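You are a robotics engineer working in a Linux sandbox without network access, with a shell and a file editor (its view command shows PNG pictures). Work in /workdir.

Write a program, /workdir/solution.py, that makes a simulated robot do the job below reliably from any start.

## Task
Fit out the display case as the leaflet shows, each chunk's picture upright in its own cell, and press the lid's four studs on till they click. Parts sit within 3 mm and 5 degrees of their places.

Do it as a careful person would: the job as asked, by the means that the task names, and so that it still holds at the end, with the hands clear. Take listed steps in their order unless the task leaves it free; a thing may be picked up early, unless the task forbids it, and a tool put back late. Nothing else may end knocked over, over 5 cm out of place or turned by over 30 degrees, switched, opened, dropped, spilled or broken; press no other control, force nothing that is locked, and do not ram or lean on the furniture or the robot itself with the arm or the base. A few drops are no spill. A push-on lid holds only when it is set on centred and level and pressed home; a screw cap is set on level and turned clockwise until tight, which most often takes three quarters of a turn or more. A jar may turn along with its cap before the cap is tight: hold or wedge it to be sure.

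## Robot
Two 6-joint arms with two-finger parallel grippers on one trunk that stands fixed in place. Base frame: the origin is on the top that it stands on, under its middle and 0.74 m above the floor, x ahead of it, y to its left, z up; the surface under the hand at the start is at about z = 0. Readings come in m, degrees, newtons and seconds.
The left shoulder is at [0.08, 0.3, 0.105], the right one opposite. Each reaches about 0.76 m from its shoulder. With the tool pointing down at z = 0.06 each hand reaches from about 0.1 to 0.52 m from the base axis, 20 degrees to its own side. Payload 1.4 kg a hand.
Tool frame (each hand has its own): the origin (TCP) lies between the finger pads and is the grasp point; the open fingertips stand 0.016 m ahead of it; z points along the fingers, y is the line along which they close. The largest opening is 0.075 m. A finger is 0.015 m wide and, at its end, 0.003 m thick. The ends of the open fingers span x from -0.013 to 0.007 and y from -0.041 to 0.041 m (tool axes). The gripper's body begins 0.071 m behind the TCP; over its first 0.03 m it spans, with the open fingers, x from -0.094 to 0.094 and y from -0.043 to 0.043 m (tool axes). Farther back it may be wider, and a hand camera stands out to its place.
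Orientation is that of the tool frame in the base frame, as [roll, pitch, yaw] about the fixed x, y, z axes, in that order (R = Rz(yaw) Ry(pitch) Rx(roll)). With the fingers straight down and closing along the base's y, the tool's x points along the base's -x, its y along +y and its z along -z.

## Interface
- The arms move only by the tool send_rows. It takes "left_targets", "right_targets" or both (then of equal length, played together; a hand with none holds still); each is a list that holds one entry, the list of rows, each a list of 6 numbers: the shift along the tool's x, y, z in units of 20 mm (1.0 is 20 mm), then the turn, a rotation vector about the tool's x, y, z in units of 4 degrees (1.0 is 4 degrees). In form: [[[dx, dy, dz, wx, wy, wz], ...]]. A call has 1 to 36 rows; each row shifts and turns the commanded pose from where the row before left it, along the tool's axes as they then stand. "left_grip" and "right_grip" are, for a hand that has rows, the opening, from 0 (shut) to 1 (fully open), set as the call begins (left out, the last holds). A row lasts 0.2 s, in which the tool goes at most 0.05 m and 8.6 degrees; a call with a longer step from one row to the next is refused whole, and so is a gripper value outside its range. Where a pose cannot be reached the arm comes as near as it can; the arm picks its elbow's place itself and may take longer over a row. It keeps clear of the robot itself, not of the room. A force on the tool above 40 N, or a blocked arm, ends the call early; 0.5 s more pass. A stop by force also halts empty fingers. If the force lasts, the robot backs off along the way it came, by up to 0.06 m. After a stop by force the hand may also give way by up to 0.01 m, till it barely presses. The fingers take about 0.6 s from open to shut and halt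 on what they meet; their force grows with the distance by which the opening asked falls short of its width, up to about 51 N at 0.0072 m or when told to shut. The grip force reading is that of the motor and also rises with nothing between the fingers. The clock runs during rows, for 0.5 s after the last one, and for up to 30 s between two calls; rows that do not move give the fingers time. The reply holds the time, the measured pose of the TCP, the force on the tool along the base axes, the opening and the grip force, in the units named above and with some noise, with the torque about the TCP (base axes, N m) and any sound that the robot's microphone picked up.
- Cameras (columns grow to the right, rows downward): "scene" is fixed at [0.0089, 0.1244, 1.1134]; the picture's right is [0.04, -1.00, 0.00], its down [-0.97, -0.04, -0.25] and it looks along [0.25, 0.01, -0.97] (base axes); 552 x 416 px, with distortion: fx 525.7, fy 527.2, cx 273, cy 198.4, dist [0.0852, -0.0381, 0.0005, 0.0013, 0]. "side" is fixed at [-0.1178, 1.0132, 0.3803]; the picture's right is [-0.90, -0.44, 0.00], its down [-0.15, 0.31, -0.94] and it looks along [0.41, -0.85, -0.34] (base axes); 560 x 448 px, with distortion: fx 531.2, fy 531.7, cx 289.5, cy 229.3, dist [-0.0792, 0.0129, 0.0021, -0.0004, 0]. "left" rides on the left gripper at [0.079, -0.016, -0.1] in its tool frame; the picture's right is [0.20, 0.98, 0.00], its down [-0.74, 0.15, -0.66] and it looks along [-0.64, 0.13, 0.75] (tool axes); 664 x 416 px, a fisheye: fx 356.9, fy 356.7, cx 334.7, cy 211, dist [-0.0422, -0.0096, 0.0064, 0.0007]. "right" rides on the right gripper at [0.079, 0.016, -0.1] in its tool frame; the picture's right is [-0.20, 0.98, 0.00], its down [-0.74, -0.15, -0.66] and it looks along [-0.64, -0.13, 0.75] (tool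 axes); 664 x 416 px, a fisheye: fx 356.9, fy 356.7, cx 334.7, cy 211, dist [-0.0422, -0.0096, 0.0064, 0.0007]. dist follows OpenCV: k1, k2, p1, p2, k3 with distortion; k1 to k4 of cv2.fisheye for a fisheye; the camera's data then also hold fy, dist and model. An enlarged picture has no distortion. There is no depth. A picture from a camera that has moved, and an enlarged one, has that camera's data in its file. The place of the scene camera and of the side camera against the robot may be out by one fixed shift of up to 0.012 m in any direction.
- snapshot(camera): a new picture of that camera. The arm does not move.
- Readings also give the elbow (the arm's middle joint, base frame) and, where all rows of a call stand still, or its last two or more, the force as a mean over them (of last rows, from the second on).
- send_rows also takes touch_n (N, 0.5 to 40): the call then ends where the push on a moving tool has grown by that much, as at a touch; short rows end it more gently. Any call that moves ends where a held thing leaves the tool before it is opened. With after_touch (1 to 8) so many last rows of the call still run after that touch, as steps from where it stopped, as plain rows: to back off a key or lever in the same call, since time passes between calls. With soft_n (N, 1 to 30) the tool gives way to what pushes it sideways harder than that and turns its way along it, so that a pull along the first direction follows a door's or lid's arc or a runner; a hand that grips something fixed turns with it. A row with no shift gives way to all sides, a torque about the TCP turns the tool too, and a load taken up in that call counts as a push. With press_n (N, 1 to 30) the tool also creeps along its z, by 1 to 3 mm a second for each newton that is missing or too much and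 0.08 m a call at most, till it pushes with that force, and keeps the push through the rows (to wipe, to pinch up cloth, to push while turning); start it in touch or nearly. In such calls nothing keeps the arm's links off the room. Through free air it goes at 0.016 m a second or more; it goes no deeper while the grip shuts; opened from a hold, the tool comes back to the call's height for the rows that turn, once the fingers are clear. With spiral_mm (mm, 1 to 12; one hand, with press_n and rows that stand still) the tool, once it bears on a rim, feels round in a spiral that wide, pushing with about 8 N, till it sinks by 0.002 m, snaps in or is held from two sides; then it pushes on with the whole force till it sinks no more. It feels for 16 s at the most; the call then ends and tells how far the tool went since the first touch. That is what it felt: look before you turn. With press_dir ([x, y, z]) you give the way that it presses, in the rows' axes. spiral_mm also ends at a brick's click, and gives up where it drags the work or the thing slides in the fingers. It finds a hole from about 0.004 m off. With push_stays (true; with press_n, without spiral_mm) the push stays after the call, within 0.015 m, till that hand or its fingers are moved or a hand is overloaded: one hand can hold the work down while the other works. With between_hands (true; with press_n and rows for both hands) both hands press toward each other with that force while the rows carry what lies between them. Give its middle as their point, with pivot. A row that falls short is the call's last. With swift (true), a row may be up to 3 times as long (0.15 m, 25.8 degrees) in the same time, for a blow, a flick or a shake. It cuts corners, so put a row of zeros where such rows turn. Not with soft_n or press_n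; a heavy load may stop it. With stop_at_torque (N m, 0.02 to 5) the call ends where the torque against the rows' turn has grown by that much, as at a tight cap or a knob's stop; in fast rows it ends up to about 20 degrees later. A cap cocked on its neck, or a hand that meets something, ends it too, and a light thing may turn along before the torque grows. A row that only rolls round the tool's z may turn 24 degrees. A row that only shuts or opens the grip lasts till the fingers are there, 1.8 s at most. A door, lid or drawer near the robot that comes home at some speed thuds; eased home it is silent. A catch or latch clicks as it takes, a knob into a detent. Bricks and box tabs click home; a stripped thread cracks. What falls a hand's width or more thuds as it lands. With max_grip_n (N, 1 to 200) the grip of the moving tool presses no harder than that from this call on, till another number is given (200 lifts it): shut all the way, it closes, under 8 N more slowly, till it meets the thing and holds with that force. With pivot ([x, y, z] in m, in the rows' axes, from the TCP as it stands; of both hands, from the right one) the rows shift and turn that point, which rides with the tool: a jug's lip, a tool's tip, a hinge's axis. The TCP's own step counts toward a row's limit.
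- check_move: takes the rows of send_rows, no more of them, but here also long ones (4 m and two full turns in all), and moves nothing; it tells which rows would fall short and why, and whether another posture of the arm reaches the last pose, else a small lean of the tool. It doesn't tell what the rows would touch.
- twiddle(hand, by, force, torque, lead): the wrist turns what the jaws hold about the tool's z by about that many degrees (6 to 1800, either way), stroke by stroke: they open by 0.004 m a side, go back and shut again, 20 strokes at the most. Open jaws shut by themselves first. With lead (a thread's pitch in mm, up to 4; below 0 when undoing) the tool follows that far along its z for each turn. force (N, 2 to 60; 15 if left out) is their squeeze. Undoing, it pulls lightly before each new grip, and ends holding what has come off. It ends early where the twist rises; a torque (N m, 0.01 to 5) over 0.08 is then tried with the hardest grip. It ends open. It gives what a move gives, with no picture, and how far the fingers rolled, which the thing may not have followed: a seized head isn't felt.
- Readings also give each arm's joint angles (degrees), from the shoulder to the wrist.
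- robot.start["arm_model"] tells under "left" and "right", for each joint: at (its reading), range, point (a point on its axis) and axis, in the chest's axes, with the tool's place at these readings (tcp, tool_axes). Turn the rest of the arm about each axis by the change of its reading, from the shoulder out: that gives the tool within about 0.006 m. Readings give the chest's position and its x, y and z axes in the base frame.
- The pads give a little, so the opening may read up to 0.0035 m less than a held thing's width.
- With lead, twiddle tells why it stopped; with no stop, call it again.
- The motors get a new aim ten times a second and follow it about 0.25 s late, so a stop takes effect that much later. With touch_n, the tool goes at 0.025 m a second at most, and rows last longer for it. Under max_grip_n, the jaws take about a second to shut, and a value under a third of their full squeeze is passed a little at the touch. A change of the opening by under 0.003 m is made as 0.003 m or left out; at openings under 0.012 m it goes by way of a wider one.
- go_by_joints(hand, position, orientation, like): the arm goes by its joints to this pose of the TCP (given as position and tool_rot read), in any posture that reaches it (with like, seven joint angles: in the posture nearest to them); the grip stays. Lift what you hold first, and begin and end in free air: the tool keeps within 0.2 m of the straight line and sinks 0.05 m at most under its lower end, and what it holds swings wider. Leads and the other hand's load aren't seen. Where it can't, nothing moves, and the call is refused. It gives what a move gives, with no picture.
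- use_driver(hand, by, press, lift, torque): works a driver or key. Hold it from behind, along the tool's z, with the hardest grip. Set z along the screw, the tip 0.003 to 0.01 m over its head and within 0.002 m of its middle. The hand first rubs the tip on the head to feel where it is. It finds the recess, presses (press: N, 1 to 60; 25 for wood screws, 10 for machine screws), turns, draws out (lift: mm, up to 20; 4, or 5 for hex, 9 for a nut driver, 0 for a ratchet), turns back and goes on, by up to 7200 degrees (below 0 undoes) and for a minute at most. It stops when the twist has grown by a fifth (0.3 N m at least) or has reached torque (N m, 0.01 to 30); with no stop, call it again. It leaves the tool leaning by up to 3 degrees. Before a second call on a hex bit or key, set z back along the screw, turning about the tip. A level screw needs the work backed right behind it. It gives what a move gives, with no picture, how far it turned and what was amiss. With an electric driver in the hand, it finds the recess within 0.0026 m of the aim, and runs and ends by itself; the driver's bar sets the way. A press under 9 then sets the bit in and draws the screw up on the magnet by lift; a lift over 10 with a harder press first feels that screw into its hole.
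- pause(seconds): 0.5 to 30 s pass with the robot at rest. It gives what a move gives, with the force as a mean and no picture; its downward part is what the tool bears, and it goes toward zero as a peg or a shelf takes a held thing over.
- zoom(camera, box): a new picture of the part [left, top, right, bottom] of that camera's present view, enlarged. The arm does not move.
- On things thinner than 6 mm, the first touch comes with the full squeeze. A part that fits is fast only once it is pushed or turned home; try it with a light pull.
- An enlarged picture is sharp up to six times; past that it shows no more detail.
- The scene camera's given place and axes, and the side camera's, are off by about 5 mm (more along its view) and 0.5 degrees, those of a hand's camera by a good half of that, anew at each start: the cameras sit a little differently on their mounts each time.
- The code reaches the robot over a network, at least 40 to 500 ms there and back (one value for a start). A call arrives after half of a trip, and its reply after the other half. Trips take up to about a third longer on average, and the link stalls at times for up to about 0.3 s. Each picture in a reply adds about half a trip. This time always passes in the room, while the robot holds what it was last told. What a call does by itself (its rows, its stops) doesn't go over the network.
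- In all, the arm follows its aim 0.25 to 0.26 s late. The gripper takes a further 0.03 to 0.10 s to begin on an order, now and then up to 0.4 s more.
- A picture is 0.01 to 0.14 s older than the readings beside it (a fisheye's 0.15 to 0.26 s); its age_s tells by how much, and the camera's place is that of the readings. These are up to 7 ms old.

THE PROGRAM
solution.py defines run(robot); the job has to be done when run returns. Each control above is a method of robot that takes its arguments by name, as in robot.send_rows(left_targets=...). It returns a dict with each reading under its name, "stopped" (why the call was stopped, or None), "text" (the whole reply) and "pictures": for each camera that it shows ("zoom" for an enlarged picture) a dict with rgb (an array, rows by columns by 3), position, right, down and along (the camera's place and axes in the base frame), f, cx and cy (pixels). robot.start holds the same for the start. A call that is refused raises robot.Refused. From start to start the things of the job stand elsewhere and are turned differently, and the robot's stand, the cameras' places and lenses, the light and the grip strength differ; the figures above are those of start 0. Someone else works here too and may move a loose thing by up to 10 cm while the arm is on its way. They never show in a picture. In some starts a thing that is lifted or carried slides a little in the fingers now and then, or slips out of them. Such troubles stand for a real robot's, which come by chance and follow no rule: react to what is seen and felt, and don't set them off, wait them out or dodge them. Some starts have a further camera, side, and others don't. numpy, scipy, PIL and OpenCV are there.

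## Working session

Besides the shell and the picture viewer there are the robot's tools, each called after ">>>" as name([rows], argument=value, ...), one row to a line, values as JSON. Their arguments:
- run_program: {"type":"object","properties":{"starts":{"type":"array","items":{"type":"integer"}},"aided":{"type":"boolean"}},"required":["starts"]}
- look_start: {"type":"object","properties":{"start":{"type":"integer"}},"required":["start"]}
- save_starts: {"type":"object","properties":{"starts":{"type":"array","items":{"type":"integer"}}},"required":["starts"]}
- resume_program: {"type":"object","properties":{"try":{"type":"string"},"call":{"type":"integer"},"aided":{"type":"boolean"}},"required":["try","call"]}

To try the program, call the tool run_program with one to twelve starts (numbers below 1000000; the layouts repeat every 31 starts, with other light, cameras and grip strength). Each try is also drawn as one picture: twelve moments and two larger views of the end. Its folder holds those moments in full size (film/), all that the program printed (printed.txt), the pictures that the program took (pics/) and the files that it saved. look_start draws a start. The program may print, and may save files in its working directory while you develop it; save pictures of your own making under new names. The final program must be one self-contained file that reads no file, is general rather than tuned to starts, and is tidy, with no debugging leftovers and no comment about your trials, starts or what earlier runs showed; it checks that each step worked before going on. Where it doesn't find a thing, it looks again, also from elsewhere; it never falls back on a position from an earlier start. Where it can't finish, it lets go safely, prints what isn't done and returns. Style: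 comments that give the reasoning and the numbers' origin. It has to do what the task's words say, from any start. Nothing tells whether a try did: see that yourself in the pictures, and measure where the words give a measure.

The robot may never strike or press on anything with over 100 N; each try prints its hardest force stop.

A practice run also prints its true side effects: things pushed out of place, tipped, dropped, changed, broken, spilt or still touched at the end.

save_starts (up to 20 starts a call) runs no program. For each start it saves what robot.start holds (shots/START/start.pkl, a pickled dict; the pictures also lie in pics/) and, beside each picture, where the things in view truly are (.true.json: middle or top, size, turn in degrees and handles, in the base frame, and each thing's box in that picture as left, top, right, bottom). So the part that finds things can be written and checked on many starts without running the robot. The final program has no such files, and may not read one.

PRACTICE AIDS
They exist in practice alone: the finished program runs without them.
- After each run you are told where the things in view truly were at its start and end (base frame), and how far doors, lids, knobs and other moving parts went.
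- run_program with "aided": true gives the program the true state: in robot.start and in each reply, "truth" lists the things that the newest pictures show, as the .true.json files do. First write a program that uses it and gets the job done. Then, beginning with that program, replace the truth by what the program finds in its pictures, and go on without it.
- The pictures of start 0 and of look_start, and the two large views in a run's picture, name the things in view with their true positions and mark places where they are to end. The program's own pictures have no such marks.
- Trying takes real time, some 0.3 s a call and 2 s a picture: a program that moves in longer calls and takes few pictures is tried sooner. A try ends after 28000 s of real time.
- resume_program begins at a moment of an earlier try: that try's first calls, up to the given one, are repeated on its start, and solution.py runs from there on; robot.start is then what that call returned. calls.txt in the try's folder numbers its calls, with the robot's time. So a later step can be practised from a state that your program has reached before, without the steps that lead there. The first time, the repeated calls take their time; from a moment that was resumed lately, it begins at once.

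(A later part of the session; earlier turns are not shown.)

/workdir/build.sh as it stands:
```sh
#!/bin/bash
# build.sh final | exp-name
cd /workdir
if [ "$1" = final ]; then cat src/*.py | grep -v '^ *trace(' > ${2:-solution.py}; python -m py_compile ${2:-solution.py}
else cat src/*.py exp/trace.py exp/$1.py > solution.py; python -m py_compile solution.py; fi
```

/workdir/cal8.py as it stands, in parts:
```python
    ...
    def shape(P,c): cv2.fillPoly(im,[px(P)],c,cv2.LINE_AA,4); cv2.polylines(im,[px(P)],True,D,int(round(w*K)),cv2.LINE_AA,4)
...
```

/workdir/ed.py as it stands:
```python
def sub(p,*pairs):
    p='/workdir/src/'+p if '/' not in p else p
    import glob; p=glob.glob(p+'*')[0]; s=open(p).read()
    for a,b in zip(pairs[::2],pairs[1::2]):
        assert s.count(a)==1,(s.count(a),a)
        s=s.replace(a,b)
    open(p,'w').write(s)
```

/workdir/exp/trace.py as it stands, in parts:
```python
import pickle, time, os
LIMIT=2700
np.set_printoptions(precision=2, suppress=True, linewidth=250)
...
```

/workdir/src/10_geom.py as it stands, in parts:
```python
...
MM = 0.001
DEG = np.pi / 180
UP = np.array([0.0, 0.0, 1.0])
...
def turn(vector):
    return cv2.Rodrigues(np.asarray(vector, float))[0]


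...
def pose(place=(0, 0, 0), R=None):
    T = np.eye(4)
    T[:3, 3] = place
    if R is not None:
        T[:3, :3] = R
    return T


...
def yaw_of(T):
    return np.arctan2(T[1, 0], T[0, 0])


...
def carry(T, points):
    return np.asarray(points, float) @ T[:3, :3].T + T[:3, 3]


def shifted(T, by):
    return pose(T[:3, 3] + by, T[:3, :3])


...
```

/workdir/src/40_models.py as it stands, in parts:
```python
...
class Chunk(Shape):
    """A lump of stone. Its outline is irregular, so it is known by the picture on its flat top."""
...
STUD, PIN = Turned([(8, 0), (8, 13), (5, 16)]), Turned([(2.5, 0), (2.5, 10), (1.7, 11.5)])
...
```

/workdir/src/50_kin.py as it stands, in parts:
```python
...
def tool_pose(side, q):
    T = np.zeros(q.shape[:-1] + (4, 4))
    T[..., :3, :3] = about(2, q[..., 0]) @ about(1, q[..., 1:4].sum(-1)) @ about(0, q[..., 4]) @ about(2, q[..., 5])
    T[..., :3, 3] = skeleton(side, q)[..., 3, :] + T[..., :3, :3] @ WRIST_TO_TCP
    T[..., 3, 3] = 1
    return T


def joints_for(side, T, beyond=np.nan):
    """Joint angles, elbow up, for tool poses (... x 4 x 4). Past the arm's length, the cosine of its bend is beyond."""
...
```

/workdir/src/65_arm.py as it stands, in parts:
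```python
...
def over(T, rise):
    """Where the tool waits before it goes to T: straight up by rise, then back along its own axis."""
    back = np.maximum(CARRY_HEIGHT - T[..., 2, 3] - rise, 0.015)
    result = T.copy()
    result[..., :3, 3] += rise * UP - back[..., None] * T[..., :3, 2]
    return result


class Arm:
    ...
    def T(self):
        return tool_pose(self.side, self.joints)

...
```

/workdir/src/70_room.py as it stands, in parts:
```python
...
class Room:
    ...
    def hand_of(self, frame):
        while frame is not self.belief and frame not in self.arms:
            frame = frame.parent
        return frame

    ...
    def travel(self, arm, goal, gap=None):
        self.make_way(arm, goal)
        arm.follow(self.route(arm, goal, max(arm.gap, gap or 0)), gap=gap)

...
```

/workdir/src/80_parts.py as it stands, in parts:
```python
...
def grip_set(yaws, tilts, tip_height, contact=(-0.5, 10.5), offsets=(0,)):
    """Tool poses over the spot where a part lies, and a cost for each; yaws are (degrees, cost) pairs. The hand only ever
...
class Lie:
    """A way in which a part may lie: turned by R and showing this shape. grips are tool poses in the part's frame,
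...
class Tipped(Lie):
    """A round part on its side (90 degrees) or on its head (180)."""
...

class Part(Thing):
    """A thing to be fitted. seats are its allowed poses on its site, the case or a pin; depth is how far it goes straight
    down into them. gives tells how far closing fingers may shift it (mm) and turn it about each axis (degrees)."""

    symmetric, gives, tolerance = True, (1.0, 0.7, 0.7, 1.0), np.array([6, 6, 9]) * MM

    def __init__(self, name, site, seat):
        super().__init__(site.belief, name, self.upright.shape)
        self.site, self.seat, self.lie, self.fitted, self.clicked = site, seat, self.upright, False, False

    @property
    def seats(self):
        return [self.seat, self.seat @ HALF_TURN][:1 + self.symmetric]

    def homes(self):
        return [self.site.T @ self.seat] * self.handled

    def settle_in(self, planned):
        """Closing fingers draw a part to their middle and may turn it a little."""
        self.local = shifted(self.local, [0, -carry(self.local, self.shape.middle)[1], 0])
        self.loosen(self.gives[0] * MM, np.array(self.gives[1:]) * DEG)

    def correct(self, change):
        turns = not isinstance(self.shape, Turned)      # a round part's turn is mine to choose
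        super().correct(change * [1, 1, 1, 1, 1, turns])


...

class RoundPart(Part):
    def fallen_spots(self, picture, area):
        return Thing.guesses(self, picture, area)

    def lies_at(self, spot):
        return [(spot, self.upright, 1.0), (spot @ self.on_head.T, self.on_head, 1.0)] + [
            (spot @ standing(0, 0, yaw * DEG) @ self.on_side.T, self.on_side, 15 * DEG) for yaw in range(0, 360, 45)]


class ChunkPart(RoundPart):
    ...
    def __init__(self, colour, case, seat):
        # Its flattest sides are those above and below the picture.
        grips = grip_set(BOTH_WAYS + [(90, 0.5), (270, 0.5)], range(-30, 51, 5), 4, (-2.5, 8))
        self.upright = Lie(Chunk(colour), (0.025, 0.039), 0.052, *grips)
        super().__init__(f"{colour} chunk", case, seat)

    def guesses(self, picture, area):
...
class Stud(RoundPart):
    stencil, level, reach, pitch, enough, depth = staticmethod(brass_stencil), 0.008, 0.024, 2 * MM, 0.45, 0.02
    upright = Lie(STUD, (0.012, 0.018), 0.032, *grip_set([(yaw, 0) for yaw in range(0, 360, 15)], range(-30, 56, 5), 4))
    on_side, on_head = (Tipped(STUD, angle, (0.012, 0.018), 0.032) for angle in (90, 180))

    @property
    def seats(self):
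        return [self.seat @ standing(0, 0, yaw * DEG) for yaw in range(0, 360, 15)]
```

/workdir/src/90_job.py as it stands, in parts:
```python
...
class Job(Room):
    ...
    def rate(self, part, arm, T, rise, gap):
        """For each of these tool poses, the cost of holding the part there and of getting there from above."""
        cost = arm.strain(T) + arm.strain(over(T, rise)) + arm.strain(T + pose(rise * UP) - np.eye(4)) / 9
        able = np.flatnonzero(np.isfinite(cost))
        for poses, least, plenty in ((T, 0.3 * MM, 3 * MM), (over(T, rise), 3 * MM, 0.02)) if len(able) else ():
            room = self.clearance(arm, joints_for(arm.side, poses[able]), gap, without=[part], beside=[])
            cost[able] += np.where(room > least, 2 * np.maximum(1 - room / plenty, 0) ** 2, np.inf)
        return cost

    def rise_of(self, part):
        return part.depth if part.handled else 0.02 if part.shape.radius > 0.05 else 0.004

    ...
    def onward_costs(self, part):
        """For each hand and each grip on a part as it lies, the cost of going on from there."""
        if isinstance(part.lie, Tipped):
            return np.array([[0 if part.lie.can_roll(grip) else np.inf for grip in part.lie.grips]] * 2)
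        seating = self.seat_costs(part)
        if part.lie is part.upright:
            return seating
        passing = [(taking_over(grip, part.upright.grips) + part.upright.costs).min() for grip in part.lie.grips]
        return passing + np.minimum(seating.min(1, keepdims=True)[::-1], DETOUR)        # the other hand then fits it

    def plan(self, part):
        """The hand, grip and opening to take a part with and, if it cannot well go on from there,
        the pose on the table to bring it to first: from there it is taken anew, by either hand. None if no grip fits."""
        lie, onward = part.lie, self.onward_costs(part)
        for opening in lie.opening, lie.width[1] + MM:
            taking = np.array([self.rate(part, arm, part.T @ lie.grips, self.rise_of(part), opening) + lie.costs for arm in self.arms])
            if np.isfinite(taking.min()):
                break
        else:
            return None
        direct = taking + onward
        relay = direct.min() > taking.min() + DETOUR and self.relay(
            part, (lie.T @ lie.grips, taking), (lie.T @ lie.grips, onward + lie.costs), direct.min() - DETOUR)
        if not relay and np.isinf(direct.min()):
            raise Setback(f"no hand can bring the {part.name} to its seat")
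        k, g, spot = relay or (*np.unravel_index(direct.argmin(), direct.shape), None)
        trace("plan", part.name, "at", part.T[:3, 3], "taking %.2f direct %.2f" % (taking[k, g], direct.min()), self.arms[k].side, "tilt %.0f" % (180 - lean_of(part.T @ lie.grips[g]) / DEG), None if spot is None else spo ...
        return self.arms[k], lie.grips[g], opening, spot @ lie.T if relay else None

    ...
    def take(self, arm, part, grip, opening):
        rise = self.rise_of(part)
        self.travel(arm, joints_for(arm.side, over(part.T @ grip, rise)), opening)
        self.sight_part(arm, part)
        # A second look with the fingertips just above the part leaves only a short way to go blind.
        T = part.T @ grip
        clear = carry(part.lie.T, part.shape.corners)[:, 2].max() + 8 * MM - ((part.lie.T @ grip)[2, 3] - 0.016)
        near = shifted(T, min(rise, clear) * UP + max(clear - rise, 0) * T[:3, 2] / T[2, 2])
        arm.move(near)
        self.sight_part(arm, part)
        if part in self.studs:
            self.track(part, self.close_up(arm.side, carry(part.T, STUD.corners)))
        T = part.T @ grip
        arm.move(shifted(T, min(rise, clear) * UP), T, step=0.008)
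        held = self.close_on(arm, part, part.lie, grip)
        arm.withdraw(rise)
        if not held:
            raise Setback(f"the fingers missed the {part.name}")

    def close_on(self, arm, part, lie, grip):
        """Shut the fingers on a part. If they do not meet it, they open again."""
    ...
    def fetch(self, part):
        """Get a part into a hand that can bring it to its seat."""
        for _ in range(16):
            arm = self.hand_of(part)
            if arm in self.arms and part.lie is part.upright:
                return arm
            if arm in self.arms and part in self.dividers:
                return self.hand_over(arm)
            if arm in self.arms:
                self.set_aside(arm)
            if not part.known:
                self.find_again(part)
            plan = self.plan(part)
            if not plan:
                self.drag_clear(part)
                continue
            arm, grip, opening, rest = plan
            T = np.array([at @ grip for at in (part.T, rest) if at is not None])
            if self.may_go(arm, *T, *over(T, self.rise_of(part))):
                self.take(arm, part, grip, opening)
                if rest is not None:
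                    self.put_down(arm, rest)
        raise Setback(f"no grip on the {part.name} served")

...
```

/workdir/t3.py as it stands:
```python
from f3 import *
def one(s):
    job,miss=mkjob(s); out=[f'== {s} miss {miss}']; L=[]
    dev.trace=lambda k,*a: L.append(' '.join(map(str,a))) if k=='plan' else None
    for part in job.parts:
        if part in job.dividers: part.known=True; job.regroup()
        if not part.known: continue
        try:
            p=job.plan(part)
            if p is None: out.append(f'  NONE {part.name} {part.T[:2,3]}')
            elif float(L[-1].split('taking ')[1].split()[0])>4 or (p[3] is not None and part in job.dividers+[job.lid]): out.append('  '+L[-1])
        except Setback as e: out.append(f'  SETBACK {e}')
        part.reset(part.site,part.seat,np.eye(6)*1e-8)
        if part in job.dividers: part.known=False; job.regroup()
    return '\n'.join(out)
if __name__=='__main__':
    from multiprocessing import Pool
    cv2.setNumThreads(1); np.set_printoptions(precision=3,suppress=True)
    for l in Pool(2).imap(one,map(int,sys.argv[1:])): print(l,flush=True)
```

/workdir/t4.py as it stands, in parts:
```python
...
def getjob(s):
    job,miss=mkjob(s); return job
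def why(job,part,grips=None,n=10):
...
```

View /workdir/v/a.png

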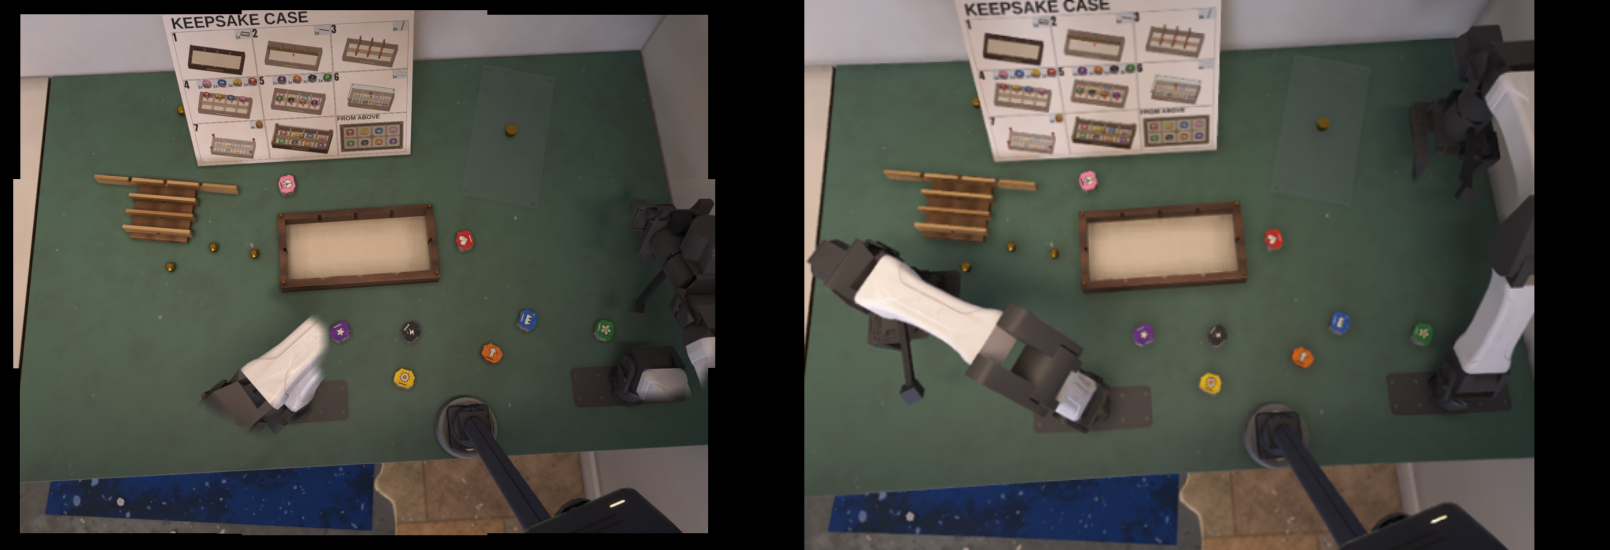

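```bash
cd /workdir && export OMP_NUM_THREADS=1 && cat > /tmp/p.py <<'E'
from ed import sub
sub('80','''class Part(Thing):''','''class Cornered(Lie):
    """An upright round part in a tight spot, from which a hand that also leans sideways can lift it into the open."""

    def __init__(self, shape, width, opening):
        plain, costs = grip_set([(yaw, 0) for yaw in range(0, 360, 15)], range(-35, 56, 5), 1.5, (-1, 11))
        leans = np.array([0, -10, 10, -18, 18, -25, 25]) * DEG      # any more, and the upper finger misses a stud
        grips = [pose((opening / 2 + 3 * MM) * abs(np.sin(lean)) * UP, turn(np.cross(grip[:3, 1], UP) * lean)) @ grip
                 for lean in leans for grip in plain]
        super().__init__(shape, width, opening, np.array(grips), np.add.outer((leans / (15 * DEG)) ** 2, costs / 2).ravel())


class Part(Thing):''',
'''    symmetric, gives, tolerance = True,''','''    cornered = None
    symmetric, gives, tolerance = True,''',
'''        self.upright = Lie(Chunk(colour), (0.025, 0.039), 0.052, *grips)
''','''        self.upright = Lie(Chunk(colour), (0.025, 0.039), 0.052, *grips)
        self.cornered = Cornered(self.upright.shape, (0.025, 0.042), 0.046)
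''',
'''    on_side, on_head = (Tipped(STUD, angle, (0.012, 0.018), 0.032) for angle in (90, 180))
''','''    on_side, on_head = (Tipped(STUD, angle, (0.012, 0.018), 0.032) for angle in (90, 180))
    cornered = Cornered(STUD, (0.012, 0.022), 0.025)
''')
sub('90','''        if isinstance(part.lie, Tipped):
            return np.array([[0 if''','''        if part.lie is part.cornered:
            return np.zeros((2, len(part.lie.grips)))
        if isinstance(part.lie, Tipped):
            return np.array([[0 if''',
'''            plan = self.plan(part)
            if not plan:
''','''            plan = self.plan(part)
            if not plan and part.lie is part.upright and part.cornered:
                part.lie = part.cornered
                plan = self.plan(part)
            if not plan:
''')
E
PYTHONPATH=. python /tmp/p.py; cat > t5.py <<'E'
from t4 import *
if __name__=='__main__':
  for s,name,xy in (18,'stud',None),(28,'stud',None),(6,'stud',None),(2,'green',None):
    job=getjob(s); print('==',s,[p.T[:2,3] for p in job.studs],job.leaflet.T[:2,3],yaw_of(job.leaflet.T)/DEG)
    dev.trace=lambda k,*a: print(*a) if k=='plan' else None
    if name=='stud':
        part=job.studs[2 if s==18 else 3]
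        for p in job.chunks+[job.lid]: p.known=False
    else: part=job.chunks[4]
    try: job.plan(part)
    except Setback as e: print(e)
    part.lie=part.cornered; t=time.time(); p=job.plan(part); print(time.time()-t)
    if p: print('lean',np.arcsin(p[1][2,1])/DEG,p[2]); why(job,part,p[1][None],1)
    else: why(job,part,n=3)
E
python t5.py
```

```text
== 18 [array([0.307, 0.522]), array([0.3415, 0.4422]), array([0.6356, 0.5109]), array([0.3252, 0.3652])] [0.518  0.2665] 0.624541818508391
0.15531206130981445
left tilt 45 [30. 67. 36. 42. 38.  7.] strain 2.0 0.4 clr -0.9 31.5 solid 5 -0.9 [  85.  -16. -110.   19.] own 184
left tilt 50 [31. 59. 54. 26. 39.  4.] strain 0.0 0.0 clr -1.8 32.1 solid 5 -1.8 [  85.  -16. -110.   19.] own 204
left tilt 50 [29. 61. 46. 36. 38. 26.] strain 0.5 0.0 clr -4.8 23.2 solid 4 -4.8 [-80. -33. -69.  24.] own 197
== 28 [array([0.4422, 0.5803]), array([0.2735, 0.4063]), array([0.4303, 0.3568]), array([0.1283, 0.2638])] [0.5184 0.2525] -0.7050032490565533
stud 4 at [0.1283 0.2638 0.    ] taking 1.49 direct 1.49 left tilt 14 None
0.4589815139770508
lean 10.0 0.025
left tilt -10 [-25. -16. 146.  63.  -5. -26.] strain 0.0 0.4 clr 1.7 26.4 solid 0 1.9 [  85.  -16. -110.   19.] own 50
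== 6 [array([0.3913, 0.5007]), array([0.3027, 0.4954]), array([0.4158, 0.5643]), array([-0.0021,  0.3696])] [0.4277 0.271 ] 0.7539123089269925
stud 4 at [-0.0021  0.3696 -0.    ] taking 2.22 direct 2.87 left tilt 25 None
stud 4 at [-0.0021  0.3696 -0.    ] taking 1.21 direct 1.21 left tilt 10 None
0.1999528408050537
lean 9.999999999999998 0.025
left tilt 0 [131. -22. 148.  60.  -8. -35.] strain 0.0 0.2 clr 1.7 17.7 solid 0 8.4 [  50.    0. -120.   16.] own 65
== 2 [array([0.4448, 0.1659]), array([0., 0.]), array([0., 0.]), array([0., 0.])] [ 0.4869 -0.02  ] -2.8299384589173364
green chunk at [ 0.1251 -0.3356  0.    ] taking 1.59 direct 1.59 right tilt 14 None
0.46994972229003906
lean -10.0 0.046
right tilt -10 [-36. -17. 147.  64.   4.  30.] strain 0.0 0.5 clr 1.7 18.4 solid 1 2.5 [  7. -41. -40.   5.] own 52
```

```bash
cd /workdir && export OMP_NUM_THREADS=1 && cat > /tmp/p.py <<'E'
from ed import sub
sub('80','''    cornered = None
    symmetric, gives, tolerance = True,''','''    symmetric, gives, tolerance = True,''',
'''    def settle_in(self, planned):
        """Closing fingers draw''','''    def ways_to_take(self):
        """Each time a lie, an opening and a cost. Where there is little room, the fingers may come barely open."""
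        return [(self.lie, self.lie.opening, 0), (self.lie, self.lie.width[1] + MM, 3)]

    def settle_in(self, planned):
        """Closing fingers draw''',
'''class RoundPart(Part):
''','''class RoundPart(Part):
    def ways_to_take(self):
        if self.lie is self.cornered:
            self.lie = self.upright
        return super().ways_to_take() + [(self.cornered, self.cornered.opening, 3.5)] * (self.lie is self.upright)

''')
sub('90','''        if part.lie is part.cornered:
            return np.zeros''','''        if isinstance(part.lie, Cornered):
            return np.zeros''',
'''            if not plan and part.lie is part.upright and part.cornered:
                part.lie = part.cornered
                plan = self.plan(part)
''','',
'''        lie, onward = part.lie, self.onward_costs(part)
        for opening in lie.opening, lie.width[1] + MM:
            taking = np.array([self.rate(part, arm, part.T @ lie.grips, self.rise_of(part), opening) + lie.costs for arm in self.arms])
            if np.isfinite(taking.min()):
                break
        else:
            return None
        direct = taking + onward
''','''        best, least = None, np.inf
        for lie, opening, cost in part.ways_to_take():
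            if cost < least:
                taking = np.array([self.rate(part, arm, part.T @ lie.grips, self.rise_of(part), opening) for arm in self.arms]) + lie.costs
                if cost + taking.min() < least:
                    best, least = (lie, opening, taking), cost + taking.min()
        if not best:
            return None
        lie, opening, taking = best
        part.lie = lie
        onward = self.onward_costs(part)
        direct = taking + onward
''',
'''        for poses, least, plenty in ((T, 0.3 * MM, 3 * MM), (over(T, rise), 3 * MM, 0.02)) if len(able) else ():
''','''        checks = [(T, 0.3 * MM, 3 * MM), (over(T, rise), 3 * MM, 0.02)]
        if isinstance(part.lie, Cornered):      # a little higher, the table no longer counts as the nearest thing
            checks.append((T + pose(0.01 * UP) - np.eye(4), 0, 0.011))
        for poses, least, plenty in checks if len(able) else ():
''',
'''        rise = self.rise_of(part)
        self.travel(arm, joints_for(arm.side, over(part.T @ grip, rise)), opening)''','''        lie, rise = part.lie, self.rise_of(part)
        self.travel(arm, joints_for(arm.side, over(part.T @ grip, rise)), opening)''',
'''carry(part.lie.T, part.shape.corners)[:, 2].max() + 8 * MM - ((part.lie.T @ grip)[2, 3] - 0.016)''','''carry(lie.T, part.shape.corners)[:, 2].max() + 8 * MM - ((lie.T @ grip)[2, 3] - 0.016)''',
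'held = self.close_on(arm, part, part.lie, grip)','held = self.close_on(arm, part, lie, grip)',
'''        for _ in range(16):
            arm = self.hand_of(part)''','''        for _ in range(24):
            arm = self.hand_of(part)''')
E
PYTHONPATH=. python /tmp/p.py; grep -n "def shifted" -A6 src/10_geom.py; grep -n "np.eye(4))" src/*.py | grep "+ pose" | cut -c1-60; cat exp/e9.py
```

```text
60:def shifted(T, by):
61-    return pose(T[:3, 3] + by, T[:3, :3])
62-
63-
64-def nudge(six):
65-    return pose(six[:3], turn(six[3:]))
66-
src/70_room.py:311:        lifted = joints_for(arm.side, too
src/90_job.py:128:        cost = arm.strain(T) + arm.strain(
# forced slips of dividers
import traceback
_send=Arm.send; _rng=np.random.default_rng(int(time.time()*1000)%100000); _arm={'left':0}
def send(self,commands,gap=None,**o):
    if _arm['left']>0 and self.load and self.load.lie is self.load.upright and gap is None and not o:
        if len(commands)>=_arm['left']:
            k=_arm['left']; _arm['left']=0
            _send(self,commands[:k]); log('DROP',self.load.name,self.T[:3,3])
            _send(self,commands[k:k+3] or [self.command]*3,self.gap+0.007); _send(self,[self.command]*4,0.0); self.command=self.reading
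            return 'dropped'
        _arm['left']-=len(commands)
    return _send(self,commands,gap,**o)
Arm.send=send
def run(robot):
    try:
        job=Job(robot); job.persist(job.survey); job.persist(job.find_front)
        for part in PARTS(job):
            _arm['left']=int(_rng.integers(4,30))
            job.persist(job.install,part)
        log('DONE')
    except Exception: log(traceback.format_exc())
PARTS=lambda job: job.dividers
```

```bash
cd /workdir && export OMP_NUM_THREADS=1 && cat > /tmp/p.py <<'E'
from ed import sub
sub('10','''    return pose(T[:3, 3] + by, T[:3, :3])
''','''    return T + pose(by) - np.eye(4)
''')
sub('70','''tool_pose(arm.side, np.array([start, goal])) + pose(0.04 * UP) - np.eye(4))''','''shifted(tool_pose(arm.side, np.array([start, goal])), 0.04 * UP))''')
sub('90','T + pose(rise * UP) - np.eye(4)','shifted(T, rise * UP)','T + pose(0.01 * UP) - np.eye(4)','shifted(T, 0.01 * UP)')
E
PYTHONPATH=. python /tmp/p.py; sed -i 's/^LIMIT=2700/LIMIT=3300/' exp/trace.py; python t3.py 2 6 18 28 2>&1 | cut -c1-150; ./build.sh e5
```

```text
== 2 miss ['stud 2', 'stud 3', 'stud 4']
  long divider at [0.336 0.152 0.004] taking 0.00 direct 3.38 left tilt 0 [0.15 0.  ]
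== 6 miss []
== 18 miss []
  stud 3 at [ 0.636  0.511 -0.   ] taking 5.96 direct 5.96 left tilt 54 None
== 28 miss []
```

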